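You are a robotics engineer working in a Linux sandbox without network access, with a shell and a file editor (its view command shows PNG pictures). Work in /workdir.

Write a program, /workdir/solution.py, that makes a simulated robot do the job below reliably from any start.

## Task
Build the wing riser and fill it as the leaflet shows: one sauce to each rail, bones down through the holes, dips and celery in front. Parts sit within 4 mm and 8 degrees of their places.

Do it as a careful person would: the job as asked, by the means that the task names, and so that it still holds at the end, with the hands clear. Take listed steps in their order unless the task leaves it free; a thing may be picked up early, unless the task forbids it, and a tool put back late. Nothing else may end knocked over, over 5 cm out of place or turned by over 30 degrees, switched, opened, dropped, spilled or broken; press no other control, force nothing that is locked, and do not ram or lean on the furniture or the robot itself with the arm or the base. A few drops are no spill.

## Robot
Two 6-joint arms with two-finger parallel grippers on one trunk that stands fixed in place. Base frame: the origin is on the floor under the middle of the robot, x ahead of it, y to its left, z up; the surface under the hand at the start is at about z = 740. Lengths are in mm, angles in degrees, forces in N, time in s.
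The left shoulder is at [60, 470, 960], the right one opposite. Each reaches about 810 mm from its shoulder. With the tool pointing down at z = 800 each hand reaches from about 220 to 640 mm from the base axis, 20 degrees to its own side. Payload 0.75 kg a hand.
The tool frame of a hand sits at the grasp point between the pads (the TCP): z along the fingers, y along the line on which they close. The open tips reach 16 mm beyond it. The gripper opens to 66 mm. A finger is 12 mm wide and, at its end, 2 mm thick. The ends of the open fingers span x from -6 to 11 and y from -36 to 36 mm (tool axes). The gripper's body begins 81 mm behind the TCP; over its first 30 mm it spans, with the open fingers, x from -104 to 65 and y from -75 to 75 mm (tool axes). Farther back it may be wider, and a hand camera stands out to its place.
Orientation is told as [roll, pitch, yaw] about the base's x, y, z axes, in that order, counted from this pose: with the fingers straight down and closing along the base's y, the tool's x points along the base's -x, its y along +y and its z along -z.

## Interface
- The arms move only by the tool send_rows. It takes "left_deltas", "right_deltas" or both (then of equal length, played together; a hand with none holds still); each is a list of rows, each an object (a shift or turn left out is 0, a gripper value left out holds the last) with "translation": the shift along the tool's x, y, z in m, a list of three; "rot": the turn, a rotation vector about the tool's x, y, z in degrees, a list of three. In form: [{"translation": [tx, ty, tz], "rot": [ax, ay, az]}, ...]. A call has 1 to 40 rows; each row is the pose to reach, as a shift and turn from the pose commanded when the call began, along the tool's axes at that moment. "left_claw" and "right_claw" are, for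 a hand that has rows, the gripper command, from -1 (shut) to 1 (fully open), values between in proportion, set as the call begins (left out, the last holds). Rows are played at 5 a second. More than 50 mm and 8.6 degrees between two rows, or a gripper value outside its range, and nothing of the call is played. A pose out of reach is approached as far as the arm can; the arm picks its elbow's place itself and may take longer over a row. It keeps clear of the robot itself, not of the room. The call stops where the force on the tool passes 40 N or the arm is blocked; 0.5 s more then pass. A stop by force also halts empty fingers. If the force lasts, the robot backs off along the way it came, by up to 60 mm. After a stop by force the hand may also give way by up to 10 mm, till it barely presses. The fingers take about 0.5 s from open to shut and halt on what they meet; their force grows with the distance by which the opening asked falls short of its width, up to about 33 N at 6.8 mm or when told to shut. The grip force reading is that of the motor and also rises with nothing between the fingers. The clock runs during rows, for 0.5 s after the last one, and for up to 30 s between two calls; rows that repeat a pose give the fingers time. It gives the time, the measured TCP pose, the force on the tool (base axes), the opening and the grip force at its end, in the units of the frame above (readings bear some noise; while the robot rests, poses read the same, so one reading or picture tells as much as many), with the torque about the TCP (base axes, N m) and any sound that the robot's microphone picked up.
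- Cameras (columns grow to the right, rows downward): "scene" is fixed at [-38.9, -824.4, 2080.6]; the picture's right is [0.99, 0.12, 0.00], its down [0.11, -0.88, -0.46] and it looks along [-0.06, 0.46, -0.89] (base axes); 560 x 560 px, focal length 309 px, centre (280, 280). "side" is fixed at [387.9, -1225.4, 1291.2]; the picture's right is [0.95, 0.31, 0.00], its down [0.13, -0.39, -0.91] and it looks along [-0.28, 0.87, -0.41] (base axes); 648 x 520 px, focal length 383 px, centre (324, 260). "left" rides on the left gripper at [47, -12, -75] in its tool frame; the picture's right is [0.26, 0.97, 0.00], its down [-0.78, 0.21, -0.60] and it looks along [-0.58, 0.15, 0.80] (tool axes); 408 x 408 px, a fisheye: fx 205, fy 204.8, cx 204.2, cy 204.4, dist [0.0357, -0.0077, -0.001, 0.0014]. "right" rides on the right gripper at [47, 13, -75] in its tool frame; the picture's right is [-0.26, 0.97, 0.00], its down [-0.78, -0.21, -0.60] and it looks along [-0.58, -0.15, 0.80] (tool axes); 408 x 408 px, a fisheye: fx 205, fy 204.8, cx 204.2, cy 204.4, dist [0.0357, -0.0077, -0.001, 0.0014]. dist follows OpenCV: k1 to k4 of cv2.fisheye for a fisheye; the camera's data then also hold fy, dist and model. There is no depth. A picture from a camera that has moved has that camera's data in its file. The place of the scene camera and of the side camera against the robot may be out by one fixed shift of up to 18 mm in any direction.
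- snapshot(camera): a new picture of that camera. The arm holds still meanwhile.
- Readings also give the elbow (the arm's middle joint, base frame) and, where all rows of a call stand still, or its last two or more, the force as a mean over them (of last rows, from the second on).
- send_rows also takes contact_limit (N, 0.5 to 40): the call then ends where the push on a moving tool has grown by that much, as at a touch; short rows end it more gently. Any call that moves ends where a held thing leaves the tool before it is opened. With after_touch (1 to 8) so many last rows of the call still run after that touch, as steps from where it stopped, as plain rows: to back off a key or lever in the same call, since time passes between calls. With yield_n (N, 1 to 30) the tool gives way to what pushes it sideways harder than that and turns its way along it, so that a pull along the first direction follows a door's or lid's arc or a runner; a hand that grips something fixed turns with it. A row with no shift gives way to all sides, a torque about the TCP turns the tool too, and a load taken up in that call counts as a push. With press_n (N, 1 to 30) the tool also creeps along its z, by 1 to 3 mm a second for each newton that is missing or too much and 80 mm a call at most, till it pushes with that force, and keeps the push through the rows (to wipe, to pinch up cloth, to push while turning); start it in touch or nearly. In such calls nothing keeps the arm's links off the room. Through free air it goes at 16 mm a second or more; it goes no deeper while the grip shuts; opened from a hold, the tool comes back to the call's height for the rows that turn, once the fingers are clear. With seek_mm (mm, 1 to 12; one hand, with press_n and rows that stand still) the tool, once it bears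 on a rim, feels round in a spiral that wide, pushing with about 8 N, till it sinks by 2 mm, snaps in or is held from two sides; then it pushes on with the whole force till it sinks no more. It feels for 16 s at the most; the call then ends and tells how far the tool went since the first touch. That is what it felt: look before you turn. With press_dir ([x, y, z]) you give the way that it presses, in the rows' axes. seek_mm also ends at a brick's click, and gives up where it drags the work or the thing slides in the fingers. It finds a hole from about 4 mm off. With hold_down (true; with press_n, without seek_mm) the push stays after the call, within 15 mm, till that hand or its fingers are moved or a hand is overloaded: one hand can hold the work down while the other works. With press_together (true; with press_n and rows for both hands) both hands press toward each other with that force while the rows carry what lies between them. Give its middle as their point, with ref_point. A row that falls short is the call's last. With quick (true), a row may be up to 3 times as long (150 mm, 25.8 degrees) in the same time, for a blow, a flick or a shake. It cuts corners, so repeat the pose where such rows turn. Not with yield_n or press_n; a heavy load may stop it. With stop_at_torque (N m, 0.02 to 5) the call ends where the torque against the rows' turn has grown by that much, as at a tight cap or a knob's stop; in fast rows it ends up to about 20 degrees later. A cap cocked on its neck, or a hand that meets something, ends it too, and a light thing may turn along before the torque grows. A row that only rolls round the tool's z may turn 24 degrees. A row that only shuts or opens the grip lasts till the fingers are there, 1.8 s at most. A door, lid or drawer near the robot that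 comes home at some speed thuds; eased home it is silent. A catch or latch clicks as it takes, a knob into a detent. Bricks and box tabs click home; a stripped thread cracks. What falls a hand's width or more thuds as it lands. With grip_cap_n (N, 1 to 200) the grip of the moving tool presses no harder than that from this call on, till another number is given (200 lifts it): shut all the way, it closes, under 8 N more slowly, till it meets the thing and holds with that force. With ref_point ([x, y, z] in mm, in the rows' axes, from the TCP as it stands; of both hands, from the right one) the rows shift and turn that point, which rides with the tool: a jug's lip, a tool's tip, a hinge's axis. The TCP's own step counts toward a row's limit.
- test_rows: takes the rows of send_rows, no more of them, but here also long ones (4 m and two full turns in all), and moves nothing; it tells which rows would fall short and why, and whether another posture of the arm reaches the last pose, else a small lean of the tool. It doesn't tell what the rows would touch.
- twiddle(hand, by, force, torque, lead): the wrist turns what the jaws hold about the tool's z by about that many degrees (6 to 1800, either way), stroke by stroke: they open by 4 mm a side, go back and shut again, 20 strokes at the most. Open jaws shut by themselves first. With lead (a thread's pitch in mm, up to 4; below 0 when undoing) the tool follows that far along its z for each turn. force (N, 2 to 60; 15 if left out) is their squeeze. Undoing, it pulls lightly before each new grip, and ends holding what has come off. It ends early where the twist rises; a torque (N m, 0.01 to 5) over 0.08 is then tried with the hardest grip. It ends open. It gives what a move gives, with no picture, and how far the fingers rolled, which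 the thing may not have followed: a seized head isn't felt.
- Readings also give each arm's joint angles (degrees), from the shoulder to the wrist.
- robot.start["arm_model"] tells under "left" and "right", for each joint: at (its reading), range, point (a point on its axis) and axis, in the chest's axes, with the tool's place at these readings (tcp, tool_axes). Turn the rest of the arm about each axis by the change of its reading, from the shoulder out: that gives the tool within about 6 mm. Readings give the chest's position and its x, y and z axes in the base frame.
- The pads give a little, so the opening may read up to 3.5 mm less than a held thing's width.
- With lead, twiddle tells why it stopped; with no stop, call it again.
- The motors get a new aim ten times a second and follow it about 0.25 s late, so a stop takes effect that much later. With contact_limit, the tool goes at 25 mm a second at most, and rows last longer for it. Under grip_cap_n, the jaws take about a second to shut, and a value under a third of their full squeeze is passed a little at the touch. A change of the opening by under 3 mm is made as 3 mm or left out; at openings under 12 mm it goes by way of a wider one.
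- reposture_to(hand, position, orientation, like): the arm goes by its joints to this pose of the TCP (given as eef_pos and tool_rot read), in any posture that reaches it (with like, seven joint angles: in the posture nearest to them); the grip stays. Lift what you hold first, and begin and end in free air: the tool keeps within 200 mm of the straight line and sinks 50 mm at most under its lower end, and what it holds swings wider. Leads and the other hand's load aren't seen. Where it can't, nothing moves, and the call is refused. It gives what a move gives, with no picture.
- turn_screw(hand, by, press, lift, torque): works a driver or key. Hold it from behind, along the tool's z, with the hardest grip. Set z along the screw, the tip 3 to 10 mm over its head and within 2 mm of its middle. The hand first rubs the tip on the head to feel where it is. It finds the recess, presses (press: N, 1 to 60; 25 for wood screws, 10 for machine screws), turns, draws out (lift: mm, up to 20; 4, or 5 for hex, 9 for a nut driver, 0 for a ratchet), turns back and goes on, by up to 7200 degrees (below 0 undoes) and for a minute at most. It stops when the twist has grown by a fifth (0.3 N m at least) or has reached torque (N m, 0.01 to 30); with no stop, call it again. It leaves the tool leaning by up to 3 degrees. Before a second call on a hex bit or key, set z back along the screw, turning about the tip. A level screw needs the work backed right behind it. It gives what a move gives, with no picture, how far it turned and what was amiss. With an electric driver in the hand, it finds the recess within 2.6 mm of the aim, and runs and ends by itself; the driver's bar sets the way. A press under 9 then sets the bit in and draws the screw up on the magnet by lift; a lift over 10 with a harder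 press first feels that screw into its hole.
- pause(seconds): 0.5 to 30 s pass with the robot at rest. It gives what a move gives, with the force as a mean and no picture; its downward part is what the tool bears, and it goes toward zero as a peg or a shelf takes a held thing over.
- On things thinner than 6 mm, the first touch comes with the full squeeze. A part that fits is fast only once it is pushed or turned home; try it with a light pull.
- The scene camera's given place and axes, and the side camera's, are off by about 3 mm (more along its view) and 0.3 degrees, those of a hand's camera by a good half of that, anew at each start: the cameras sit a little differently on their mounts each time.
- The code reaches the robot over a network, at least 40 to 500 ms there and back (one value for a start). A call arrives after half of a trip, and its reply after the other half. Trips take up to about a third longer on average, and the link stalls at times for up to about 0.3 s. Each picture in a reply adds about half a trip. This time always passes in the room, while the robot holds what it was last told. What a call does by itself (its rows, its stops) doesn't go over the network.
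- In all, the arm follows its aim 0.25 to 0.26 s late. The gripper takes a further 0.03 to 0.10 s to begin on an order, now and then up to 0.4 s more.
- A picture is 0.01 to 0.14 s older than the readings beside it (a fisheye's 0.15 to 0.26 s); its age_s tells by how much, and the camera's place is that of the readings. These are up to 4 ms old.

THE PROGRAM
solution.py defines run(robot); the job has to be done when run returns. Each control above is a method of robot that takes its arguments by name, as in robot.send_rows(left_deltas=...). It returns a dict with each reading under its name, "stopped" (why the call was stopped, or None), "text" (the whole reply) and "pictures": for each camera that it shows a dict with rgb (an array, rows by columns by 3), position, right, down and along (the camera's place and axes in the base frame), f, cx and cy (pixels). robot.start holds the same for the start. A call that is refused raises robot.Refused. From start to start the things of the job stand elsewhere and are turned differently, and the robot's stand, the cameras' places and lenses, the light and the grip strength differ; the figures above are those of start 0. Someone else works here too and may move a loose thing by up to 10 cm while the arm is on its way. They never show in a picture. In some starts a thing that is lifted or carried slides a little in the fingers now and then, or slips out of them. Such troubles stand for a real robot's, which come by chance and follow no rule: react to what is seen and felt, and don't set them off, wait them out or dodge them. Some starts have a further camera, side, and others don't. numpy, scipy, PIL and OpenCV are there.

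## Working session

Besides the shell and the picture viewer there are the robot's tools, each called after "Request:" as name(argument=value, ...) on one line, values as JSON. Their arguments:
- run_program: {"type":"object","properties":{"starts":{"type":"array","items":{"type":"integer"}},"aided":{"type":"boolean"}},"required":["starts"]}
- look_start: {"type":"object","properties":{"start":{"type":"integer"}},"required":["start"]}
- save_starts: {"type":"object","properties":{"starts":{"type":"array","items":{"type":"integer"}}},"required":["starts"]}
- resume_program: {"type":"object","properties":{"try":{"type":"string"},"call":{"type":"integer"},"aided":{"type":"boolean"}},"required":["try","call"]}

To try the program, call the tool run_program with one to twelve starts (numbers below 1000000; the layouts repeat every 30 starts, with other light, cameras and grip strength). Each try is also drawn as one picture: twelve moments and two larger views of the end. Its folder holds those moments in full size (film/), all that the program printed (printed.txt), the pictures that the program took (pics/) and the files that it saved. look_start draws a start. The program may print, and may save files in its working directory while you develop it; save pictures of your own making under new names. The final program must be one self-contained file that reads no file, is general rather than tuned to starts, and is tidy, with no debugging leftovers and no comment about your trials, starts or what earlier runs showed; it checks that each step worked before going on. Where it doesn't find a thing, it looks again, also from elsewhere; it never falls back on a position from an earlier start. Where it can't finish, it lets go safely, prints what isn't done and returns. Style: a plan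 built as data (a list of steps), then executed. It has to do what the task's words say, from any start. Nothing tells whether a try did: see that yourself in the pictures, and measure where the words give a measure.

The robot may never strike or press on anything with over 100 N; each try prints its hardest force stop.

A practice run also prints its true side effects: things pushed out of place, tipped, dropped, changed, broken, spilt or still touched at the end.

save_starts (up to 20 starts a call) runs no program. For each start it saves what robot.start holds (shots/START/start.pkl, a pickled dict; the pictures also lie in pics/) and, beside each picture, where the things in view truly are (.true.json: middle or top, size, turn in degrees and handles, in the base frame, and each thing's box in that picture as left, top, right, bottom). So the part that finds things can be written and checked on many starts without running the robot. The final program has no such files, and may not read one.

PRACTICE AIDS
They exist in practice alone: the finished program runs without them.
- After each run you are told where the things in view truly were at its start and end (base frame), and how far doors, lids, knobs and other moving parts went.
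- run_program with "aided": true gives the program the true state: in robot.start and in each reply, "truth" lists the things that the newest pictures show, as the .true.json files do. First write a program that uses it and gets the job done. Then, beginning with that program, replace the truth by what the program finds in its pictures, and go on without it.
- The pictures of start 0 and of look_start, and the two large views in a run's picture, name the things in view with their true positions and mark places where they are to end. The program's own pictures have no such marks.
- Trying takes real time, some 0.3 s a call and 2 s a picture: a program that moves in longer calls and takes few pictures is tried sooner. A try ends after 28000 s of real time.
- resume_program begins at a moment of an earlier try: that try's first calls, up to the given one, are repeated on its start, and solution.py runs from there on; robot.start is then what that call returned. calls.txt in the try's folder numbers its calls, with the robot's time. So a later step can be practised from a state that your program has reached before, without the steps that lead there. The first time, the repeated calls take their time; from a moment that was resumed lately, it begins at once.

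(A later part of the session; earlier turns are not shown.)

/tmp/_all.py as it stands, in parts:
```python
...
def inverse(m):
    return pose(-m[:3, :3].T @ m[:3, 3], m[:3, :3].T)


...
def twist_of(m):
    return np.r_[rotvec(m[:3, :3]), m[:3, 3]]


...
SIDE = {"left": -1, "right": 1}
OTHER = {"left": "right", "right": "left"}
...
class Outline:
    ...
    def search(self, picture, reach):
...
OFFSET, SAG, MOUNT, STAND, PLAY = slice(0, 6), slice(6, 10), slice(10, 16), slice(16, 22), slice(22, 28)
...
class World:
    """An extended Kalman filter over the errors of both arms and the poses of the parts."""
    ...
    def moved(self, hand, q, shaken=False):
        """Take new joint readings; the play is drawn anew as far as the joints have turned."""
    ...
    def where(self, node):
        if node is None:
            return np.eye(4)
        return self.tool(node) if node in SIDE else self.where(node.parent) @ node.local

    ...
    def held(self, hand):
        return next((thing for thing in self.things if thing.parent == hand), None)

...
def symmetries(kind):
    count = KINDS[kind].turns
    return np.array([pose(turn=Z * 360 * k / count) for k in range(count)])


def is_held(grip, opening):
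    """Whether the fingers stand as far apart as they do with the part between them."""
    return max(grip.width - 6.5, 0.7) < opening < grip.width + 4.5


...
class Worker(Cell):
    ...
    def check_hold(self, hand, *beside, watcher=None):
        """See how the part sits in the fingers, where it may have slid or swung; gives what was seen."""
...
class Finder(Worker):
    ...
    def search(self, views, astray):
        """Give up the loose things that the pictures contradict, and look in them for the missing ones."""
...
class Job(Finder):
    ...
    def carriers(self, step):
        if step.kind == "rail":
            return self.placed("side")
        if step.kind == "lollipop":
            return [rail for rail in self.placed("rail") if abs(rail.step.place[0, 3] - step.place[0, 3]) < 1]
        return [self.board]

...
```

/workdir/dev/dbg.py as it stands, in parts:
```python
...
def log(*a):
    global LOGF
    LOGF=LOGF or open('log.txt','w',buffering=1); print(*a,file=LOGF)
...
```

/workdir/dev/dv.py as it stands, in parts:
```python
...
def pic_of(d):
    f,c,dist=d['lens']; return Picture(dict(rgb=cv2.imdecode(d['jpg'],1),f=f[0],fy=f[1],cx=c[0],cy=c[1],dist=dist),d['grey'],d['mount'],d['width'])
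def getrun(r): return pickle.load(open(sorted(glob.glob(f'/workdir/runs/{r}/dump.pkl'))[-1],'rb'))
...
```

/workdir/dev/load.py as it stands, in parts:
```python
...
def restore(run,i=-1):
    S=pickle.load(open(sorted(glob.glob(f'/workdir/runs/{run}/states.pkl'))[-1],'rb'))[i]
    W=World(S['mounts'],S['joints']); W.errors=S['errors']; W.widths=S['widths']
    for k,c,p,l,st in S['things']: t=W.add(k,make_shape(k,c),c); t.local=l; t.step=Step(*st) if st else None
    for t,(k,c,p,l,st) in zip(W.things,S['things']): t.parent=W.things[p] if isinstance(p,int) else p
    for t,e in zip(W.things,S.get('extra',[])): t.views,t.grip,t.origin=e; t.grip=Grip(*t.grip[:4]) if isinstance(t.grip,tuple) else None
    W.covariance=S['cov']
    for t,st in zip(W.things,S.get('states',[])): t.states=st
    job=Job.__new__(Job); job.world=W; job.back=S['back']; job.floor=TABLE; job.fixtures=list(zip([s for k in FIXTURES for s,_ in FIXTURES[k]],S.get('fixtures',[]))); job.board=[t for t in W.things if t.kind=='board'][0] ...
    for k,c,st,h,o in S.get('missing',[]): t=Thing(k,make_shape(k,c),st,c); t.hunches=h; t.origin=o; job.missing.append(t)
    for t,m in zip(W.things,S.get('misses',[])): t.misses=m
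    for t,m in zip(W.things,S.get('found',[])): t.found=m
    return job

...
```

View /tmp/v.png

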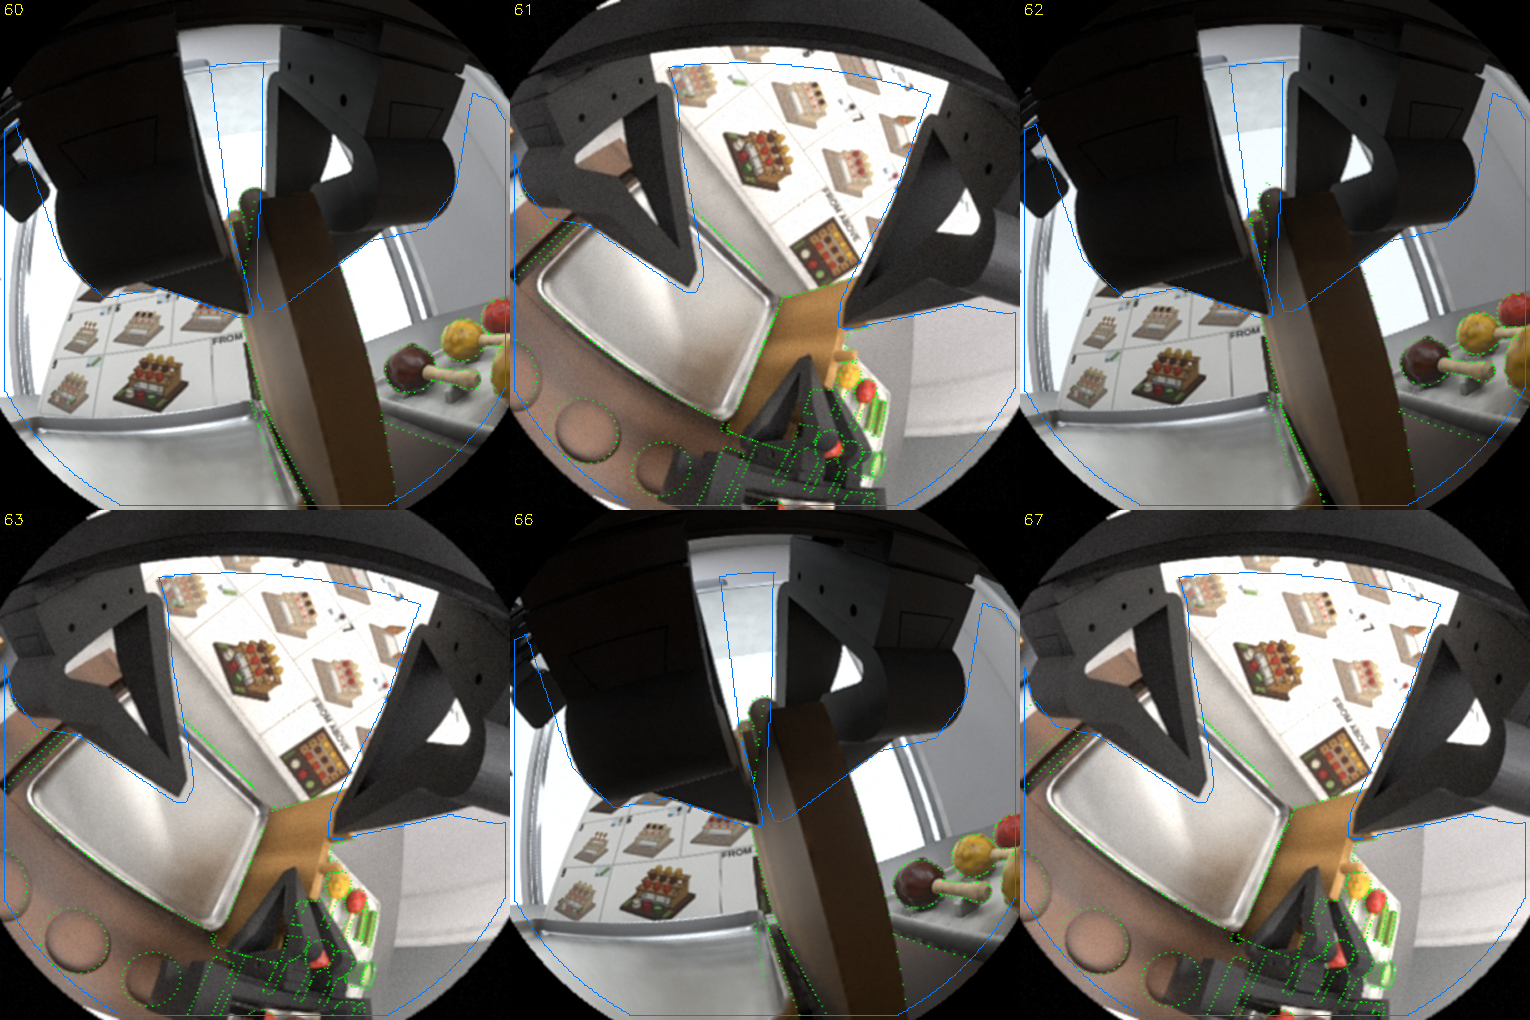

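```bash
cd /workdir && cat src/c_vision.py; cat dev/dv.py | head -20
```

```text
# ---------------------------------------------------------------- pictures

BODY_EDGE = unit([-0.19, 0, -1])


def ramp(value, zero, one):
    return np.clip((value - zero) / (one - zero), 0, 1)


def grey_point(rgb):
    """A camera's colour cast, taken from the grey room."""
    smooth = cv2.GaussianBlur(rgb, (0, 0), 1).astype(np.float32)
    grey = smooth[(rgb.max(2) < 235) & (rgb.min(2) > 80)]
    return np.median(grey / grey[:, 1:2], axis=0)


def colour_cues(rgb, grey):
    """For each of CUES a map of how surely a pixel is that material, and one of whether it may be, in shade or glare."""
    smooth = cv2.GaussianBlur(rgb.astype(np.float32), (0, 0), 0.8)
    burnt = ramp(smooth.min(2, keepdims=True), 235, 252)
    f = np.log(smooth / (grey + (1 - grey) * burnt) + 6).astype(np.float32)
    u, v = f[..., 0] - f[..., 1], f[..., 1] - f[..., 2]
    hue, strength, level = np.arctan2(v, u) / RAD, np.hypot(u, v), f.mean(2)

    def band(value, a, b, c, d):
        return ramp(value, a, b) * ramp(value, d, c)

    sure = {
        "walnut": band(hue, 5, 20, 43, 50) * band(strength, 0.04, 0.1, 0.52, 0.62) * ramp(level, 2.8, 3.3),
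        "wood": band(hue, 40, 47, 92, 102) * band(strength, 0.1, 0.18, 0.7, 0.85),
        "light": level * 2,
        "yellow": band(hue, 60, 68, 95, 105) * ramp(strength, 0.35, 0.55),
        "brown": band(hue, -20, 0, 30, 40) * band(strength, 0.1, 0.2, 0.6, 0.75),
        "red": band(hue, -15, -3, 28, 36) * ramp(strength, 0.4, 0.62),
        "bone": band(hue, 36, 48, 92, 108) * band(strength, 0.06, 0.14, 0.4, 0.55) * ramp(level, 3.9, 4.4),
        "green": band(hue, 92, 101, 150, 170) * ramp(strength, 0.1, 0.22),
        "pale": band(hue, 55, 72, 115, 135) * band(strength, 0.02, 0.06, 0.18, 0.25) * ramp(level, 4.3, 4.7),
    }
    possible = {
        "yellow": band(hue, 48, 58, 100, 112) * ramp(strength, 0.12, 0.28),
        "brown": np.maximum(band(hue, -35, -15, 42, 54) * band(strength, 0.03, 0.09, 0.7, 0.85), ramp(level, 4.1, 3.7)),
        "red": band(hue, -20, -8, 32, 42) * ramp(strength, 0.22, 0.4),
        "bone": band(hue, 28, 40, 100, 115) * band(strength, 0.03, 0.09, 0.64, 0.78),
        "green": band(hue, 78, 90, 155, 175) * ramp(strength, 0.06, 0.15),
        "pale": ramp(strength, 0.34, 0.25) * ramp(level, 4.2, 4.6),
    }
    return [np.stack([maps.get(name, 0 * level) for name in CUES]).astype(np.float32) for maps in (sure, possible)]


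class Picture:
    """A hand camera's picture, with its fisheye lens and a mask for the hand's own fingers."""

    def __init__(self, data, grey, mount, width):
        self.rgb = data["rgb"]
        self.focal = np.array([data["f"], data.get("fy", data["f"])])
        self.centre = np.array([data["cx"], data["cy"]])
        self.dist = np.asarray(data["dist"], float)
        self.colour = cv2.GaussianBlur(self.rgb.astype(np.float32), (0, 0), 0.6)
        self.cues, self.hints = colour_cues(self.rgb, grey)
        self.clear = self.clear_of_hand(inverse(mount), width)

    def project(self, points):
        off = np.hypot(points[..., 0], points[..., 1]) + 1e-9
        theta = np.minimum(np.arctan2(off, points[..., 2]), 1.7)
        bent = theta * np.polyval([*self.dist[::-1], 1], theta ** 2)
        return points[..., :2] * (bent / off)[..., None] * self.focal + self.centre

    def rays(self, pixels):
        flat = (np.asarray(pixels, float) - self.centre) / self.focal
        theta = bent = np.linalg.norm(flat, axis=-1, keepdims=True) + 1e-9
        for _ in range(5):
            theta = bent / np.polyval([*self.dist[::-1], 1], theta ** 2)
        return np.concatenate([flat / bent * np.sin(theta), np.cos(theta)], -1)

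    def clear_of_hand(self, to_camera, width):
        mask = np.zeros(self.rgb.shape[:2], np.uint8)
        cv2.circle(mask, tuple(np.round(self.centre).astype(int).tolist()), int(1.13 * self.focal[0]), 1, -1)
        for side, depths in itertools.product((-1, 1), [(17, 0, -16, -33), (-33, -41, -53, -81)]):
            finger = (finger_surface(depths, 8) + Y * width / 2) * [1, side, 1]
            pixels = np.round(self.project(apply(to_camera, finger))).astype(np.int32)
            cv2.fillConvexPoly(mask, cv2.convexHull(pixels), 0)
        rows, columns = np.indices(mask.shape)
        mask[self.rays(np.dstack([columns, rows])) @ (to_camera[:3, :3] @ BODY_EDGE) > 0] = 0
        mask[[0, -1]] = mask[:, [0, -1]] = 0
        return cv2.erode(mask, np.ones((5, 5), np.uint8)).astype(np.float32)


def lookup(image, pixels):
    """The image's values at an array of pixels, 0 outside it."""
    flat = np.asarray(pixels, np.float32)
    return cv2.remap(image, flat if flat.ndim == 3 else flat[None], None, cv2.INTER_LINEAR)[slice(None) if flat.ndim == 3 else 0]


def hidden(points, eye, bodies):
    """Which points lie behind one of the bodies, each a shape and its pose."""
    out = np.zeros(len(points), bool)
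    for shape, where in bodies:
        back = inverse(where)
        start = apply(back, eye)
        way = apply(back, points) - start
        reach = 1 - 1.0 / np.linalg.norm(way, axis=1)
        nearest = np.clip(((shape.middle - start) * way).sum(1) / (way * way).sum(1), 0, 1)
        near = np.flatnonzero(np.linalg.norm(start + way * nearest[:, None] - shape.middle, axis=1) < shape.radius)
        if not len(near):
            continue
        for centre, half, form in zip(shape.centres, shape.halves, shape.forms):
            scale = half * {BALL: 0.92, DRUM: [0.92, 0.92, 1], BOX: 1}[form] - 0.3
            o, d = (start - centre) / scale, way[near] / scale + 1e-12
            a, b = (-1 - o) / d, (1 - o) / d
            enter, leave = np.minimum(a, b).max(1), np.maximum(a, b).min(1)
            if form != BOX:
                o, d = (o, d) if form == BALL else (o[:2], d[:, :2])
                middle = -(d @ o) / (d * d).sum(1)
                chord = np.sqrt(np.maximum(middle ** 2 - (o @ o - 1) / (d * d).sum(1), 0))
                enter, leave = np.maximum(enter, middle - chord), np.minimum(leave, middle + chord)
            out[near] |= (enter < leave) & (enter < reach[near]) & (leave > 0)
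    return out


Match = namedtuple("Match", "twist information seen edges inside misfit")
NO_MATCH = Match(None, None, 0, 0.0, 0.0, 0.0)
SPREAD = np.random.default_rng(0).standard_normal((400, 6))


class Outline:
    """The visible edge samples of a shape at one pose, and the edges that the picture has near them."""

    def __init__(self, picture, shape, in_camera, others, covariance):
        eye = inverse(in_camera)[:3, 3]
        index, outward = shape.outline(eye)
        pixels = picture.project(apply(in_camera, shape.points[index]))
        kept = np.unique(np.round(pixels / 3.5), axis=0, return_index=True)[1]
        kept = kept[lookup(picture.clear, pixels[kept]) > 0.99] if len(kept) else kept
        kept = kept[~hidden(apply(in_camera, shape.points[index[kept]]), np.zeros(3), others + [(shape, in_camera)] * (not shape.hollow))]
        self.count = len(kept)
        if self.count < 6:
            return
        index, outward = index[kept], outward[kept]
        points = shape.points[index]
        along = np.cross(outward, unit(eye - points))
        self.pixels = picture.project(apply(in_camera, points))
        tangent = unit(picture.project(apply(in_camera, points + 0.05 * along)) - self.pixels)
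        self.normal = tangent[:, ::-1] * [1, -1]
        gain = ((picture.project(apply(in_camera, points + 0.05 * outward)) - self.pixels) * self.normal).sum(1) / 0.05
        self.normal *= np.sign(gain)[:, None]
        self.gain = np.abs(gain)
        self.slope = np.c_[np.cross(points, outward) * RAD, outward] * self.gain[:, None]
        self.spread = np.sqrt(np.einsum("ij,jk,ik->i", self.slope, covariance, self.slope))
        self.cue, self.index = shape.cue[index], index
        self.search(picture, int(np.clip(3 * np.percentile(self.spread, 80) + 3, 4, 45)))

    def search(self, picture, reach):
        steps = np.arange(-reach - 3, reach + 4)
        across = self.pixels[:, None] + self.normal[:, None] * steps[:, None]
        sideways = self.normal[:, None, ::-1] * [1, -1]
        colour = sum(lookup(picture.colour, across + k * sideways) for k in (-1, 0, 1)) / 3
        cues = np.zeros((2, *across.shape[:2]), np.float32)
        for k in np.unique(self.cue):
            cues[:, self.cue == k] = [lookup(maps[k], across[self.cue == k]) for maps in (picture.cues, picture.hints)]
        clear = lookup(picture.clear, across) > 0.99
        change = np.linalg.norm(colour[:, 2:] - colour[:, :-2], axis=2)
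        before, here, after = change[:, 1:-3], change[:, 2:-2], change[:, 3:-1]
        inner, outer = (cues[..., :-6] + cues[..., 1:-5]) / 2, (cues[..., 6:] + cues[..., 5:-1]) / 2
        peak = (here >= before) & (here > after) & clear[:, 1:-5] & clear[:, 5:-1]
        fitting = np.maximum(ramp(inner - outer, 0.12, 0.5).max(0), 0.7 * inner[1] * ramp(here, 6, 26))
        self.strength = peak * ramp(here, 4, 16) * np.where(self.cue[:, None] == CUES.index("any"), 0.8, fitting)
        self.offset = steps[3:-3] + np.clip((before - after) / (2 * (before - 2 * here + after) - 1e-6), -0.5, 0.5)
        self.inner, self.outer, self.reach = inner.max(0), outer.max(0), reach

    def scores(self, shifts, blur):
        """How well the edges agree with each row of predicted shifts."""
        soft = np.zeros_like(self.strength)
        size = int(2.5 * blur) + 1
        padded = np.pad(self.strength, ((0, 0), (size, size)))
        for k in range(-size, size + 1):
            soft = np.maximum(soft, padded[:, size + k:padded.shape[1] - size + k] * np.exp(-0.5 * (k / blur) ** 2))
        column = np.clip(np.round(shifts).astype(int) + self.reach, 0, 2 * self.reach)
        return soft[np.arange(self.count), column].sum(-1)

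    def refine(self, twist, prior, stiffness, noise, widths):
        """Robust least squares against a prior twist; gives the twist, its information and each sample's share."""
        rows = np.arange(self.count)
        for width in widths:
            shift = self.slope @ twist
            share = self.strength / (1 + ((self.offset - shift[:, None]) / (width * noise[:, None])) ** 2) ** 2
            best = share.argmax(1)
            share, target = share[rows, best], self.offset[rows, best]
            weighted = self.slope * (share / (max(width / 2, 1) * noise) ** 2)[:, None]
            information = weighted.T @ self.slope
            twist = np.linalg.solve(information + stiffness, weighted.T @ target + stiffness @ prior)
        return twist, information, share


def match(picture, shape, in_camera, others, covariance):
    """Fit a shape to a picture; the covariance and the twist found are in the shape's frame."""
    stiffness = np.linalg.inv(covariance)
    total, spread = np.zeros(6), covariance
    for _ in range(4):
        outline = Outline(picture, shape, in_camera @ small_pose(total), others, spread)
        if outline.count < 6:
            return NO_MATCH
        noise = np.hypot(0.6, shape.roughness * outline.gain)
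        width = np.percentile(outline.spread, 70)
        starts = [np.zeros(6)]
        if width > 1.5:
            tries = SPREAD @ np.linalg.cholesky(spread).T
            score = outline.scores(tries @ outline.slope.T, max(1.2, width / 3)) - (SPREAD ** 2).sum(1)
            starts += list(tries[np.argsort(-score)[:4]])
        widths = np.geomspace(max(width, 3), 2, 8)
        fits = [outline.refine(start, -total, stiffness, noise, widths) for start in starts]
        step, information, share = max(fits, key=lambda f: f[2].sum() - 0.5 * (total + f[0]) @ stiffness @ (total + f[0]))
        total = twist_of(small_pose(total) @ small_pose(step))
        shift = outline.slope @ step
        if np.abs(shift).max() < 2.5:
            break
        spread = 6 * np.linalg.inv(information + 5 * stiffness)
    at = np.arange(outline.count), np.clip(np.round(shift).astype(int) + outline.reach, 0, 2 * outline.reach)
    coloured, fits = ~np.isin(outline.cue, [CUES.index("light"), CUES.index("any")]), share > 0.25
    telling = fits | ~coloured | (np.minimum(outline.inner[at], outline.outer[at]) < 0.6)
    return Match(total, information, int(telling.sum()), fits.sum() / max(telling.sum(), 1),
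                 outline.inner[at][coloured].mean() if coloured.any() else 1.0, total @ stiffness @ total)


# dv.py RUN idx... : overlays from dump.pkl ; no idx: list
from load import *
import functools
@functools.lru_cache(None)
def shp(k,c): return board_shape() if k=='board' else KINDS[k].shape(*([c] if c else []))
def pic_of(d):
    f,c,dist=d['lens']; return Picture(dict(rgb=cv2.imdecode(d['jpg'],1),f=f[0],fy=f[1],cx=c[0],cy=c[1],dist=dist),d['grey'],d['mount'],d['width'])
def getrun(r): return pickle.load(open(sorted(glob.glob(f'/workdir/runs/{r}/dump.pkl'))[-1],'rb'))
def line(i,d): return '%d c%d %s '%(i,d['call'],d['hand'][0])+' '.join('%s%s(%d %.2f %.2f %.0f)'%('' if r[2] else '!',r[1].replace(' lollipop','L').replace(' ',''),*r[3:7]) for r in d['res'])
if __name__=='__main__':
    D=getrun(sys.argv[1]); a=sys.argv[2:]
    if a and ':' in a[0]:
        lo,hi=a[0].split(':')
        for i in range(len(D))[int(lo or 0):int(hi or 9999)]: print(line(i,D[i]))
    else:
        ims=[]; s=1.25 if len(a)>2 else 2
        for i in map(int,a):
            d=D[i]; print(line(i,d)); p=pic_of(d); im=overlay(p,[(shp(k,c),M) for k,c,M in d['things']],s)[::-1,::-1].copy(); cv2.putText(im,str(i),(3,14),0,.5,(255,255,0),1); ims.append(im)
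        save(tile(ims,min(3,len(ims))))
```

```bash
cd /workdir && cat > dev/rp.py <<'E'
# rp.py RUN state [n]: replay the pictures of a put phase through check_hold
from dv import *
def replay(run,si,n=99,verbose=True):
    D=getrun(run); SS=pickle.load(open(f'/workdir/runs/{run}/states.pkl','rb')); job=restore(run,si); W=job.world
    hand=[h for h in SIDE if W.held(h)][0]; t=W.held(hand); step=job.todo[0]; car=job.carriers(step)
    Q=[d for d in D if SS[si]['call']<d['call']<=SS[si+1]['call']]
    def picture(h):
        d=Q.pop(0); assert d['hand']==h
        return pic_of(d)
    job.picture=picture; l0=t.local.copy(); out=[]
    while Q and n:
        n-=1
        if Q[0]['hand']!=hand or not is_held(t.grip,Q[0]['width']): break
        w=OTHER[hand] if len(Q)>1 and Q[1]['hand']!=hand else None
        for h in SIDE:
            if np.abs(W.joints[h]-Q[0]['joints'][h]).max()>0: W.moved(h,Q[0]['joints'][h])
        W.widths[hand]=Q[0]['width']
        if w: W.widths[w]=Q[1]['width']
        c=Q[0]['call']; OPT.clear(); seen=job.check_hold(hand,*car,watcher=w)
        seat=job.seat(step); turn=min(symmetries(t.kind),key=lambda s:np.linalg.norm(twist_of(inverse(seat@s)@W.where(t))[:3])); seat=seat@turn
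        inh=twist_of(t.local@inverse(l0)); off=W.where(t)[:3,3]-seat[:3,3]; r=twist_of(inverse(seat)@W.where(t))[:3]
        out.append((inh,off,r))
        if verbose: print(c,'inhand',inh.round(1),'off',off.round(1),'rot',r.round(1),'play',W.errors[hand][PLAY][3:].round(1),' '.join(OPT))
    return out
OPT=[]
_cmp=World.compare
def compare(s,h,p,t,extra=0.0):
    r=_cmp(s,h,p,t,extra)
    if not np.isscalar(extra) and t.parent in SIDE and len(OPT)<4: OPT.append('%d/%.2f/%.0f'%(r[0].seen,r[0].edges,r[0].misfit))
    return r
World.compare=compare
if __name__=='__main__': replay(sys.argv[1],int(sys.argv[2]),*map(int,sys.argv[3:]))
E
cd dev; python3 rp.py 022_start107 6;  python3 rp.py 022_start107 9 16
```

```text
167 inhand [ 0.4  0.3  0.2  0.4 -0.   0.1] off [ 2.1  1.6 34.5] rot [ 0.5 -0.5 -0.4] play [-0.   0.  -0.1] 68/0.74/3 73/0.92/3 68/0.74/0 73/0.90/0
170 inhand [ 0.3  0.6  0.4  0.5 -0.1  0.4] off [-0.1 -2.  18.4] rot [ 0.2  0.8 -0.1] play [ 0. -0. -0.] 66/0.74/1 72/0.92/9 67/0.79/0 72/0.90/1
173 inhand [ 0.3  0.3  0.4  0.3 -0.1  0.5] off [ 1.9 -1.3 15.9] rot [-0.2 -0.4 -0.2] play [-0. -0. -0.] 68/0.69/1 40/0.88/1 68/0.69/0 40/0.90/1
176 inhand [ 0.3  0.3  0.4  0.2 -0.1  0.6] off [ 0.1 -4.4 12. ] rot [ 1.5  0.2 -0.4] play [-0. -0. -0.] 70/0.64/0 44/0.84/1 70/0.64/0 44/0.86/1
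179 inhand [ 0.2  0.9  0.8  0.8 -0.1  0.2] off [-1.1  1.4 14.9] rot [ 0.4  0.7 -0.2] play [0.1 0.  0. ] 75/0.73/6 38/0.74/7 72/0.79/1 36/0.81/1
182 inhand [ 0.3  0.5  0.6  0.4 -0.2  0.3] off [ 1.3  0.4 19.4] rot [-0.5 -0.8  0.1] play [ 0.1  0.1 -0. ] 69/0.68/4 49/0.80/5 71/0.76/1 49/0.80/1
185 inhand [-0.2  3.4  2.4 -0.  -0.3 -0.1] off [-4.2  1.3 14.3] rot [ 1.6  3.  -0.1] play [ 0.1  0.  -0. ] 71/0.49/0 38/0.74/1 66/0.71/1 38/0.79/2
188 inhand [-0.1  3.9  2.8  0.9 -0.3 -0.2] off [-1.8  1.4 15.1] rot [ 0.2  0.4 -0.1] play [ 0.1  0.1 -0. ] 68/0.60/9 44/0.80/5 75/0.60/1 40/0.85/1
191 inhand [ 0.3  1.1  0.6 -0.1 -0.2  0.7] off [ 4.7 -3.9 15.6] rot [-2.7 -2.7  0.2] play [ 0.   0.  -0.1] 68/0.41/8 38/0.79/3 74/0.59/1 41/0.85/1
206 inhand [-0.1 -0.4 -0.1  0.4  0.  -0.1] off [ 0.1 -0.4 29. ] rot [-0.3 -0.4  0.1] play [-0.1  0.1 -0.2] 71/0.76/0 76/0.91/2 73/0.74/0 69/0.93/1
209 inhand [-0.  -0.8 -0.3  0.6  0.1 -0.3] off [ 0.9 -0.5 19.9] rot [-0.4 -0.4  0.1] play [-0.1  0.1 -0.2] 72/0.81/1 77/0.77/1 72/0.81/0 67/0.87/4
212 inhand [-0.2  1.   0.9  1.9  0.3 -0.8] off [-2.   1.6 15.4] rot [ 1.5  1.7 -0.3] play [-0.1  0.1 -0.1] 70/0.57/0 77/0.92/2 73/0.75/1 77/0.92/1
215 inhand [ 0.1 -1.  -0.4  0.9  0.4 -0.6] off [ 2.4 -0.7 17.5] rot [-1.5 -1.8  0. ] play [-0.   0.1 -0.2] 64/0.56/14 84/0.90/3 74/0.76/1 84/0.90/2
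218 inhand [-0.1 -0.2  0.2  1.7  0.5 -1.2] off [-0.4  1.2 15.1] rot [ 0.7  0.6 -0.3] play [-0.   0.  -0.2] 71/0.72/18 79/0.94/1 73/0.63/2 80/0.93/0
221 inhand [ 0.1 -1.  -0.3  1.1  0.5 -1.1] off [ 1.1 -1.  17.9] rot [-0.9 -1.2  0.2] play [-0.2  0.1 -0.4] 74/0.78/13 84/0.90/4 76/0.76/1 84/0.92/1
224 inhand [ 0.1 -0.9 -0.2  0.9  0.4 -1. ] off [-0.7 -0.3 15.5] rot [ 0.   0.2 -0. ] play [ 0.   0.  -0.3] 65/0.66/1 83/0.94/4 73/0.62/2 83/0.94/2
227 inhand [ 0.1 -0.5 -0.1  1.1  0.4 -1.2] off [ 0.6  3.5 13.4] rot [ 0.9 -0.1 -0.1] play [ 0.1  0.1 -0.2] 69/0.77/3 46/0.89/0 69/0.78/1 46/0.89/0
230 inhand [ 0.1 -0.2 -0.1  0.4  0.2 -0.8] off [-3.1 -2.2 17.2] rot [0.9 1.5 0. ] play [ 0.3  0.1 -0.1] 74/0.81/2 80/0.89/11 74/0.81/0 80/0.89/2
233 inhand [ 0.  -0.1 -0.1  0.1  0.1 -0.7] off [-1.8 -0.2 19.8] rot [ 0.3  0.9 -0.2] play [ 0.3  0.1 -0.1] 62/0.82/1 81/0.91/1 62/0.82/0 81/0.91/0
236 inhand [-0.1  0.4  0.2  0.3  0.2 -1. ] off [ 1.6  0.7 14.1] rot [ 0.7  0.1 -0.5] play [ 0.5  0.2 -0.1] 71/0.69/5 73/0.90/11 72/0.75/2 74/0.86/1
239 inhand [ 0.  -0.4 -0.3  0.1  0.2 -0.9] off [-2.9 -2.4 21.1] rot [-0.8  1.   0. ] play [ 0.3  0.1 -0.1] 72/0.83/3 82/0.91/7 72/0.83/0 82/0.91/1
242 inhand [ 0.1 -0.5 -0.3  0.1  0.1 -1. ] off [ 0.5  0.2 20.5] rot [-0.2 -0.1 -0.4] play [ 0.4  0.1 -0.1] 58/0.78/0 83/0.88/2 70/0.69/2 83/0.87/0
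245 inhand [ 0.   3.7  1.6  2.3  0.2 -0.8] off [-3.2  1.5 15. ] rot [ 1.5  3.7 -0.1] play [ 0.4  0.1 -0.2] 68/0.71/0 81/0.85/8 68/0.81/1 80/0.94/2
248 inhand [-0.1  2.9  1.2  1.8  0.2 -0.8] off [-3.6  1.2 12. ] rot [ 1.6  3.4 -0.3] play [ 0.4  0.2 -0.2] 56/0.77/2 46/0.96/12 69/0.71/0 48/0.96/2
251 inhand [ 0.2  5.3  2.4 -1.2  0.5 -3.3] off [-4.9  1.5 16.2] rot [ 0.9  4.2 -0.4] play [ 0.4  0.1 -0.3] 60/0.72/13 50/0.90/13 72/0.56/1 62/0.97/2
```

```bash
cd /workdir && tail -n +125 runs/022_start107/log.txt | cut -c1-150 | head -20; cat runs/022_start107/printed.txt | cut -c1-400; sed -n '/STEP 1 side/,/STEP 3 rail/p' runs/022_start108/log.txt | cut -c1-120; sed -n 95,125p src/b_shapes.py
```

```text
Stopped: no hand can bring the side to its place.
Not done: side, side, rail, rail, rail, yellow lollipop, yellow lollipop, yellow lollipop, brown lollipop, brown lollipop, brown lollipop, red lollipop, red lollipop, red lollipop, pale cup, red cup, green cup, celery, celery.
c488 p226 t558 cpu73 ["1:the side can't be lined up", "1:the side doesn't go into its place", "1:the side doesn't go into its place", '1:no hand can bring the side to its place', '1:no hand can bring the side to its place', '1:no hand can bring the side to its place', '1:no hand can bring the side to its place']
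#4 c140 p48 t195 cpu35 STEP 1 side None
  c140 p48 t195 pick l cost 2.8 lean 36 at [39.5  0.  86.5] w9.0
    c152 p51 t210 took w8.4 f32.2 local [ 0.  -0.  -0.   0.  -0.  -0.9]
  #5 c154 p52 t211 over cost 2.7 at [-15.7   0.   63.5]
    c170 p56 t234 took w8.1 f31.7 local [-0.  -0.2 -0.  -0.3  0.   1.4]
    c170 p56 t234 let go at w8.4
  #6 c176 p58 t244 put r cost 0.4 tilt 0
    c187 p62 t263 over w off [-0.1 -0.9 16. ] rot [ 0.1  0.6 -0.3] w8.1 F[-2. -3.  2.]
    c190 p64 t266 over w off [-0.4 -0.1 15.8] rot [-0.1 -0.1 -0.3] w8.1 F[-2. -4.  2.]
    c193 p66 t269 DOWN w off [ 1.9  0.8 11.3] rot [-0.1 -0.3  0.1] w8.1 F[-6. -4.  6.]
    c199 p70 t274 over w off [-0.1 -0.7 19.5] rot [0.2 0.2 0.4] w8.1 F[-2. -2.  2.]
    c202 p72 t277 over w off [ 0.9  0.2 14.7] rot [ 0.  -0.1 -0.2] w8.1 F[-2. -2.  1.]
    c205 p74 t281 over w off [ 0.5 -0.1 16.2] rot [ 0.1 -0.1  0.2] w8.1 F[-2. -1.  1.]
    c208 p76 t283 caught up board
    c208 p76 t283 DOWN w off [12.1 -5.9  4.3] rot [ 1.3 -0.6 -0.3] w8.1 F[-2. -4.  1.]
    c214 p80 t289 over w off [ 0.8  0.2 18.9] rot [ 0.2  0.2 -0. ] w8.1 F[-2. -3.  2.]
    c217 p82 t293 over w off [-0.5 -0.6 17. ] rot [-0.5 -0.1  0.1] w8.1 F[-2. -2.  0.]
    c220 p84 t296 over w off [-0.3 -0.5 15.1] rot [-0.2  0.1 -0. ] w8.1 F[-3. -2.  2.]
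    c223 p86 t298 DOWN w off [ 3.7  0.5 12.5] rot [-0.6 -0.2  0.2] w8.1 F[-4. -2.  5.]
    c229 p90 t304 over w off [ 0.4  1.7 18.4] rot [ 0.1  0.5 -0.2] w8.1 F[-2. -3.  2.]
    c232 p92 t307 over w off [ 0.9  0.3 16.9] rot [-0.1 -0.6  0.1] w8.1 F[-2. -2.  2.]
    c235 p94 t311 over w off [ 0.1 -0.1 14.5] rot [-0.1 -0.   0. ] w8.1 F[-2. -3.  2.]
    c238 p96 t313 DOWN w off [ 1.8  3.  14.2] rot [ 0.2 -0.7 -0. ] w8.1 F[-3. -3.  7.]
  #7 c239 p96 t315 TROUBLE the side doesn't go into its place
    c246 p98 t325 hold seen 1 of 2
#8 c248 p98 t330 cpu48 STEP 1 side None
  #9 c248 p98 t330 put r cost 1.4 tilt 0
    c257 p102 t340 caught up board
    c257 p102 t340 over w off [-11.4   3.1  21.8] rot [-0.7 -0.4  0.2] w8.1 F[-2. -2.  2.]
    c260 p104 t344 caught up board
    c260 p104 t344 over w off [-0.3 -3.3 13.4] rot [ 0.8 -0.7  0. ] w8.1 F[-1. -1.  1.]
    c263 p106 t348 caught up board
    c263 p106 t348 over w off [-0.3  3.1 19.2] rot [-1.2  0.3  0.5] w8.1 F[-2. -3.  2.]
    c266 p108 t351 caught up board
    c266 p108 t351 over w off [-1.2 -3.6 13.2] rot [ 1.  -0.1 -0.6] w8.1 F[-2. -3.  2.]
    c269 p110 t355 over w off [-0.2  1.4 14.9] rot [ 0.5  0.6 -0.2] w8.1 F[-3. -3.  2.]
    c272 p112 t358 over w off [-0.2 -0.7 16.6] rot [-0.6 -0.2 -0.1] w8.1 F[-2. -3.  2.]
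    c275 p114 t360 DOWN w off [ 0.5  2.9 13.9] rot [ 0.2 -0.4  0.2] w8.1 F[-4. -3.  7.]
    c278 p116 t363 caught up board
    c281 p118 t366 over w off [-0.9  2.6 19.9] rot [ 0.7  0.9 -0. ] w8.1 F[-2. -2.  1.]
    c284 p120 t369 caught up board
    c284 p120 t369 hold seen 1 of 2
    c284 p120 t369 over w off [ 0.6  4.4 17.9] rot [-1.5  0.1  0.6] w8.1 F[-2. -3.  2.]
    c287 p122 t372 over w off [ 0.  -2.4 17.2] rot [-0.5 -0.5  0. ] w8.1 F[-2. -2.  1.]
    c290 p124 t376 over w off [-0.4 -0.1 14.9] rot [-0.   0.1  0. ] w8.1 F[-2. -1.  2.]
    c293 p126 t378 DOWN w off [ 2.7 -3.2 11. ] rot [-0.  -0.6 -0.6] w8.1 F[-5. -3.  6.]
    c296 p128 t380 caught up board
    c296 p128 t380 caught up board
    c299 p130 t383 caught up board
    c299 p130 t383 over w off [ 0.8 -5.5 16.2] rot [ 1.5  0.2 -0.6] w8.1 F[-2. -3.  2.]
    c302 p132 t386 over w off [-1.7  1.  17.1] rot [ 0.3 -0.2  0.1] w8.1 F[-2. -2.  1.]
    c305 p134 t390 caught up board
    c305 p134 t390 over w off [-0.   5.2 18.9] rot [-1.   0.1  0.1] w8.1 F[-1. -2.  2.]
    c308 p136 t393 over w off [ 0.6 -1.4 16.5] rot [-0.9 -0.4  0. ] w8.1 F[-2. -2.  3.]
    c311 p138 t396 over w off [ 0.5 -0.2 14.8] rot [-0.1 -0.2  0.2] w8.1 F[-2. -3.  1.]
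    c314 p140 t399 DOWN w off [ 1.7  1.3 12.9] rot [-0.  -0.4  0.3] w8.1 F[-4. -4.  6.]
    c320 p144 t404 over w off [ 0.7  0.7 18.9] rot [0.2 0.  0. ] w8.1 F[-2. -2.  2.]
    c323 p146 t407 over w off [ 0.7  0.9 16.1] rot [-0.1  0.1  0.1] w8.1 F[-2. -2.  1.]
    c326 p148 t410 over w off [-0.7 -0.3 15.6] rot [ 0.1  0.1 -0.1] w8.1 F[-2. -2.  2.]
    c329 p150 t413 DOWN w off [ 0.5 -0.4 11.6] rot [-0.1 -0.6 -0. ] w8.1 F[-7. -3.  5.]
  #10 c330 p150 t415 TROUBLE the side doesn't go into its place
#11 c339 p152 t431 cpu60 STEP 1 side None
  #12 c339 p152 t431 TROUBLE no hand can bring the side to its place
#13 c345 p154 t441 cpu61 STEP 1 side None
  #14 c345 p154 t441 TROUBLE no hand can bring the side to its place
#15 c351 p156 t451 cpu62 STEP 1 side None
  #16 c351 p156 t451 put r cost 3.1 tilt 0
    c360 p160 t459 over w off [-0.6 -0.3 20.5] rot [-0.1 -0.2  0.3] w8.1 F[-2. -2.  1.]
    c363 p162 t462 over w off [-0.5  0.4 16.1] rot [-0.3  0.3 -0. ] w8.1 F[-3. -3.  2.]
    c366 p164 t465 DOWN w off [ 0.6 -0.3 10.5] rot [-0.2 -0.4 -0.2] w8.1 F[-6. -4.  6.]
    c369 p166 t467 DOWN w off [0.3 0.3 8.5] rot [ 0.2 -1.6 -0.1] w8.1 F[-7. -5. 10.]
    c375 p170 t473 over w off [ 1.9  0.1 18.7] rot [-0.1 -0.2 -0. ] w8.1 F[-2. -2.  1.]
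    c378 p172 t476 over w off [-0.  -0.1 15.1] rot [ 0.2  0.1 -0.2] w8.1 F[-2. -2.  2.]
    c381 p174 t478 DOWN w off [ 0.3 -1.   6.7] rot [ 0. -0. -0.] w8.1 F[-4. -2.  3.]
    c384 p176 t481 DOWN w off [-0.2 -0.4  0.9] rot [ 0.5  0.2 -0.4] w8.1 F[-1. -2.  4.]
    c390 p178 t489 free off [ 0.  -0.3  0.6] rot [ 0.2  0.1 -0.3] w25.1 F[ 2.  2. -2.]
#17 c390 p178 t489 cpu67 STEP 2 side None
  c390 p178 t489 pick l cost 0.1 lean 48 at [ 5.5  0.  65.6] w9.0
    c405 p181 t514 took w8.4 f32.5 local [ 0.  -0.2  0.  -0.1 -0.  -0.6]
  #18 c407 p182 t515 put l cost 0.0 tilt 0
    c418 p186 t533 over w off [ 0.4  0.3 17.8] rot [0.2 0.2 0.3] w8.4 F[-3.  5.  2.]
    c421 p188 t536 over w off [ 2.9 -1.6 19.4] rot [-0.3 -0.2 -0.2] w8.4 F[-1.  2.  1.]
    c424 p190 t539 over w off [ 0.   2.4 14.3] rot [ 0.1 -0.1  0.1] w8.4 F[-4.  4.  0.]
    c427 p192 t543 over w off [-1.  -0.3 14.4] rot [ 0.2 -0.2 -0.1] w8.4 F[-3.  4. -0.]
    c430 p194 t546 over w off [-0.1  0.5 16.2] rot [0.  0.3 0.2] w8.4 F[-3.  5.  0.]
    c433 p196 t548 DOWN w off [ 1.4 -1.1 10.8] rot [ 0.2  0.2 -0.2] w8.4 F[-4.  4.  2.]
    c436 p198 t551 caught up rail
    c436 p198 t551 caught up rail
    c436 p198 t551 DOWN w off [ 0.8 -7.5 11.8] rot [-0.3 -0.1 -0.5] w8.4 F[-3.  2.  6.]
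    c439 p200 t554 caught up rail
    c439 p200 t554 caught up rail
    c442 p202 t557 over w off [-0.6 -1.4 18.7] rot [-0.5 -0.5 -0.1] w8.4 F[-3.  3.  1.]
    c445 p204 t560 over w off [-0.4  0.6 17.3] rot [-0.   0.1 -0.1] w8.4 F[-3.  3.  2.]
    c448 p206 t563 over w off [ 0.8  0.4 15.5] rot [ 0.3 -0.3  0.2] w8.4 F[-3.  5.  1.]
    c451 p208 t567 over w off [-0.1 -1.4 20. ] rot [-0.3  0.2 -0.1] w8.4 F[-2.  2.  1.]
    c454 p210 t570 over w off [-0.5  0.4 13.5] rot [ 0.1 -0.4  0.1] w8.4 F[-2.  4.  1.]
    c457 p212 t573 DOWN w off [-0.3  0.4  5.7] rot [0.  0.2 0.1] w8.4 F[-3.  3.  1.]
    c460 p214 t575 DOWN w off [ 0.1  0.5 -0.2] rot [ 0.   0.4 -0. ] w8.4 F[-4.  5.  4.]
    c467 p216 t586 free off [ 1.1  0.8 -0.9] rot [ 0.2 -0.3  0. ] w25.3 F[ 4. -4. -2.]
#19 c467 p216 t586 cpu76 STEP 3 rail None
                d = d - half if form == BOX else np.c_[np.hypot(d[:, 0], d[:, 1]), d[:, 2]] - half[1:]
                gap = np.linalg.norm(np.maximum(d, 0), axis=1) + np.minimum(d.max(1), 0)
            nearest = np.minimum(nearest, gap)
        return nearest


def rectangle(x, y):
    return [(-x, -y), (x, -y), (x, y), (-x, y)]


# The board's frame lies in the middle of its top, with x to its back.  The other frames lie
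# under the middle of the part, but a lollipop's is in its meat, with the bone along -z.
BOARD_THICKNESS = 20.0
RISER_X, GROOVE_Y, GROOVE_DEPTH = 40.0, 98.0, 12.0
FRONT_X, POCKET_PITCH, POCKET_DEPTH, CELERY_Y = -78.0, 62.0, 4.0, 115.0
STEP_RUN, STEP_TOPS, PEG_HEIGHT = 46.0, (61.6, 81.6, 101.6), 15.4
RAIL_THICKNESS, HOLE_PITCH = 10.0, 58.0
PAN_HEIGHT, RIB_HEIGHT = 16.0, 4.5
MEAT_RADIUS, MEAT_SEAT, BONE_END = 17.3, 20.7, 64.3
CUP_HEIGHT = 31.8
TRAY = TABLE + 4


def board_shape():
    s = Shape()
    s.prism(rectangle(120, 135), X, Y, -BOARD_THICKNESS, 0, "walnut", step=4)
    for side in (-1, 1):
        s.square_hole(RISER_X - 69.7, RISER_X + 69.7, side * GROOVE_Y - 5.35, side * GROOVE_Y + 5.35, 0)
        s.square_hole(FRONT_X - 37.2, FRONT_X + 37.2, side * CELERY_Y - 11.65, side * CELERY_Y + 11.65, 0)
    for k in (-1, 0, 1):
        s.round_hole(np.array([FRONT_X, k * POCKET_PITCH, 0]), 22.7, 28)
```

```bash
cd /workdir && python3 - <<'E'
import glob,re,collections
for r in ('021','022'):
  out=collections.defaultdict(list)
  for f in sorted(glob.glob(f'runs/{r}_*/log.txt')):
    cur=None;n=0;prev='';idx=None;cnt=collections.OrderedDict()
    for l in open(f):
        m=re.search(r'STEP (\d+) (\w+)',l)
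        if m: cur=(int(m.group(1)),m.group(2)); cnt.setdefault(cur,[0,0])
        if ' DOWN ' in l and prev=='over': cnt[cur][0]+=1
        if ' DOWN ' in l: prev='DOWN'
        if re.search(r'over( w)? off',l): prev='over'; cnt[cur][1]+=1
    for (i,k),v in cnt.items(): out[k].append(v)
  for k,v in out.items(): print(r,k,'descents',sorted(collections.Counter(a for a,b in v).items()),'line-ups mean %.1f'%(sum(b for a,b in v)/len(v)))
E
cat > solution.py <<'E'
import numpy as np
from scipy.spatial.transform import Rotation
def run(robot):
    r=robot.start; hand='right'
    R=Rotation.from_euler('xyz',r[hand+'_tool_rot'],degrees=True).as_matrix()@np.diag([-1,1,-1])
    r=robot.pause(seconds=0.5)
    print(r['time'],r[hand+'_eef_pos'],r[hand+'_ft_force'])
    r=robot.send_rows(right_deltas=[{}]*2,press_n=6,seek_mm=4,press_dir=(R.T@[0,0,-1]).tolist())
    print(r['text'])
    robot.snapshot(camera='left')
E
sed -n 224,229p runs/022_start107/calls.txt
```

```text
021 pan descents [(0, 1), (1, 4), (2, 3), (3, 2), (6, 1), (8, 1)] line-ups mean 8.0
021 side descents [(1, 12), (2, 6), (3, 2)] line-ups mean 7.0
021 rail descents [(0, 5), (1, 21), (2, 1), (4, 1), (33, 1)] line-ups mean 4.5
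021 lollipop descents [(1, 33), (2, 4)] line-ups mean 2.1
021 cup descents [(1, 9), (2, 3)] line-ups mean 1.8
021 celery descents [(1, 7)] line-ups mean 2.0
022 pan descents [(1, 6), (2, 5), (5, 1)] line-ups mean 5.6
022 side descents [(1, 15), (2, 3), (3, 1), (4, 1), (5, 1), (9, 1), (10, 1)] line-ups mean 10.6
022 rail descents [(1, 32), (8, 1)] line-ups mean 3.0
022 lollipop descents [(0, 3), (1, 78), (2, 5), (3, 2), (4, 1), (5, 2)] line-ups mean 2.5
022 cup descents [(1, 24), (2, 4)] line-ups mean 2.7
022 celery descents [(0, 1), (1, 11), (2, 4)] line-ups mean 2.5
224 276.2 s snapshot
225 276.4 s snapshot
226 278.1 s send_rows
227 278.1 s snapshot
228 278.3 s snapshot
229 279.8 s send_rows
```

Request:
resume_program(try="022_start107", call=226)

```text
start 107: the program ran to its end; ended at 296 s after 3 calls; force stops 0; side effects: wings side is still touched; picture: runs/023_start107/film.png
truly, at the start (base frame, mm): wing riser board middle [554.0, 55.0, 752.0], turned -88.0 degrees; drip pan middle [465.0, 318.0, 752.0], turned -90.0 degrees; stepped side middle [469.0, 477.0, 802.0], turned -90.0 degrees; stepped side middle [469.0, 433.0, 802.0], turned -90.0 degrees; wing rail middle [570.0, 365.0, 757.0], turned -90.0 degrees; buffalo chicken lollipop middle [541.0, -195.0, 760.0], turned -90.0 degrees; buffalo chicken lollipop middle [642.0, -254.0, 760.0], turned -90.0 degrees; buffalo chicken lollipop middle [441.0, -136.0, 760.0], turned -90.0 degrees; wing rail middle [626.0, 365.0, 757.0], turned -90.0 degrees; barbecue chicken lollipop middle [641.0, -134.0, 760.0], turned -90.0 degrees; barbecue chicken lollipop middle [441.0, -195.0, 760.0], turned -90.0 degrees; barbecue chicken lollipop middle [542.0, -255.0, 760.0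], turned -90.0 degrees; wing rail middle [682.0, 365.0, 757.0], turned -90.0 degrees; lemon chicken lollipop middle [442.0, -255.0, 760.0], turned -90.0 degrees; lemon chicken lollipop middle [541.0, -135.0, 760.0], turned -90.0 degrees; lemon chicken lollipop middle [641.0, -194.0, 760.0], turned -90.0 degrees
truly, at the end (base frame, mm): wing riser board middle [554.0, 55.0, 752.0], turned -88.0 degrees; drip pan middle [595.0, 58.0, 768.0], turned 92.0 degrees; stepped side middle [469.0, 477.0, 802.0], turned -90.0 degrees; stepped side middle [599.0, -34.0, 822.0], turned -88.0 degrees; wing rail middle [570.0, 365.0, 757.0], turned -90.0 degrees; buffalo chicken lollipop middle [541.0, -195.0, 760.0], turned -90.0 degrees; buffalo chicken lollipop middle [642.0, -254.0, 760.0], turned -90.0 degrees; buffalo chicken lollipop middle [441.0, -136.0, 760.0], turned -90.0 degrees; wing rail middle [626.0, 365.0, 757.0], turned -90.0 degrees; barbecue chicken lollipop middle [641.0, -134.0, 760.0], turned -90.0 degrees; barbecue chicken lollipop middle [441.0, -195.0, 760.0], turned -90.0 degrees; barbecue chicken lollipop middle [542.0, -255.0, 760.0], turned -90.0 degrees; wing rail middle [682.0, 365.0, 757.0], turned -90.0 degrees; lemon chicken lollipop middle [442.0, -255.0, 760.0], turned -90.0 degrees; lemon chicken lollipop middle [541.0, -135.0, 760.0], turned -90.0 degrees; lemon chicken lollipop middle [641.0, -194.0, 760.0], turned -90.0 degrees
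279.1 [583.8, -50.3, 819.3] [-3.7, -4.5, 5.0]
time: 296.1
left_eef_pos: [577.7, 49.8, 893.8]
left_tool_rot: [-30.1, 17.0, 40.4]
left_ft_force: [-2.3, 1.4, 0.3]
left_mean force: [-2.2, 1.45, 0.19]
left_ft_torque: [0.02, -0.03, -0.04]
left_gripper_width: 66.0
left_finger_force: 0.0
left_joint angles: [32.3, 56.1, 0.0, 37.6, 26.1, 62.9, 70.1]
left_elbow: [297.9, 319.1, 1078.2]
right_eef_pos: [583.8, -48.8, 817.7]
right_tool_rot: [12.9, -70.5, -13.2]
right_ft_force: [-2.3, -2.7, 7.8]
right_mean force: [-0.38, -0.57, 7.13]
right_ft_torque: [0.08, -0.22, 0.1]
right_gripper_width: 8.1
right_finger_force: 32.5
right_joint angles: [51.4, 60.8, 0.0, 64.1, -95.7, 47.4, 124.8]
right_elbow: [242.1, -242.8, 1054.0]
right joints allow a turn about the tool's z of: [50.0, -300.0]
the right tool went since the first touch: [-0.2, 1.6, -1.1]
chest position: [0.0, 0.0, 960.0]
chest axes: [[1.0, 0.0, 0.0001], [0.0, 1.0, 0.0], [-0.0001, 0.0, 1.0]]
```

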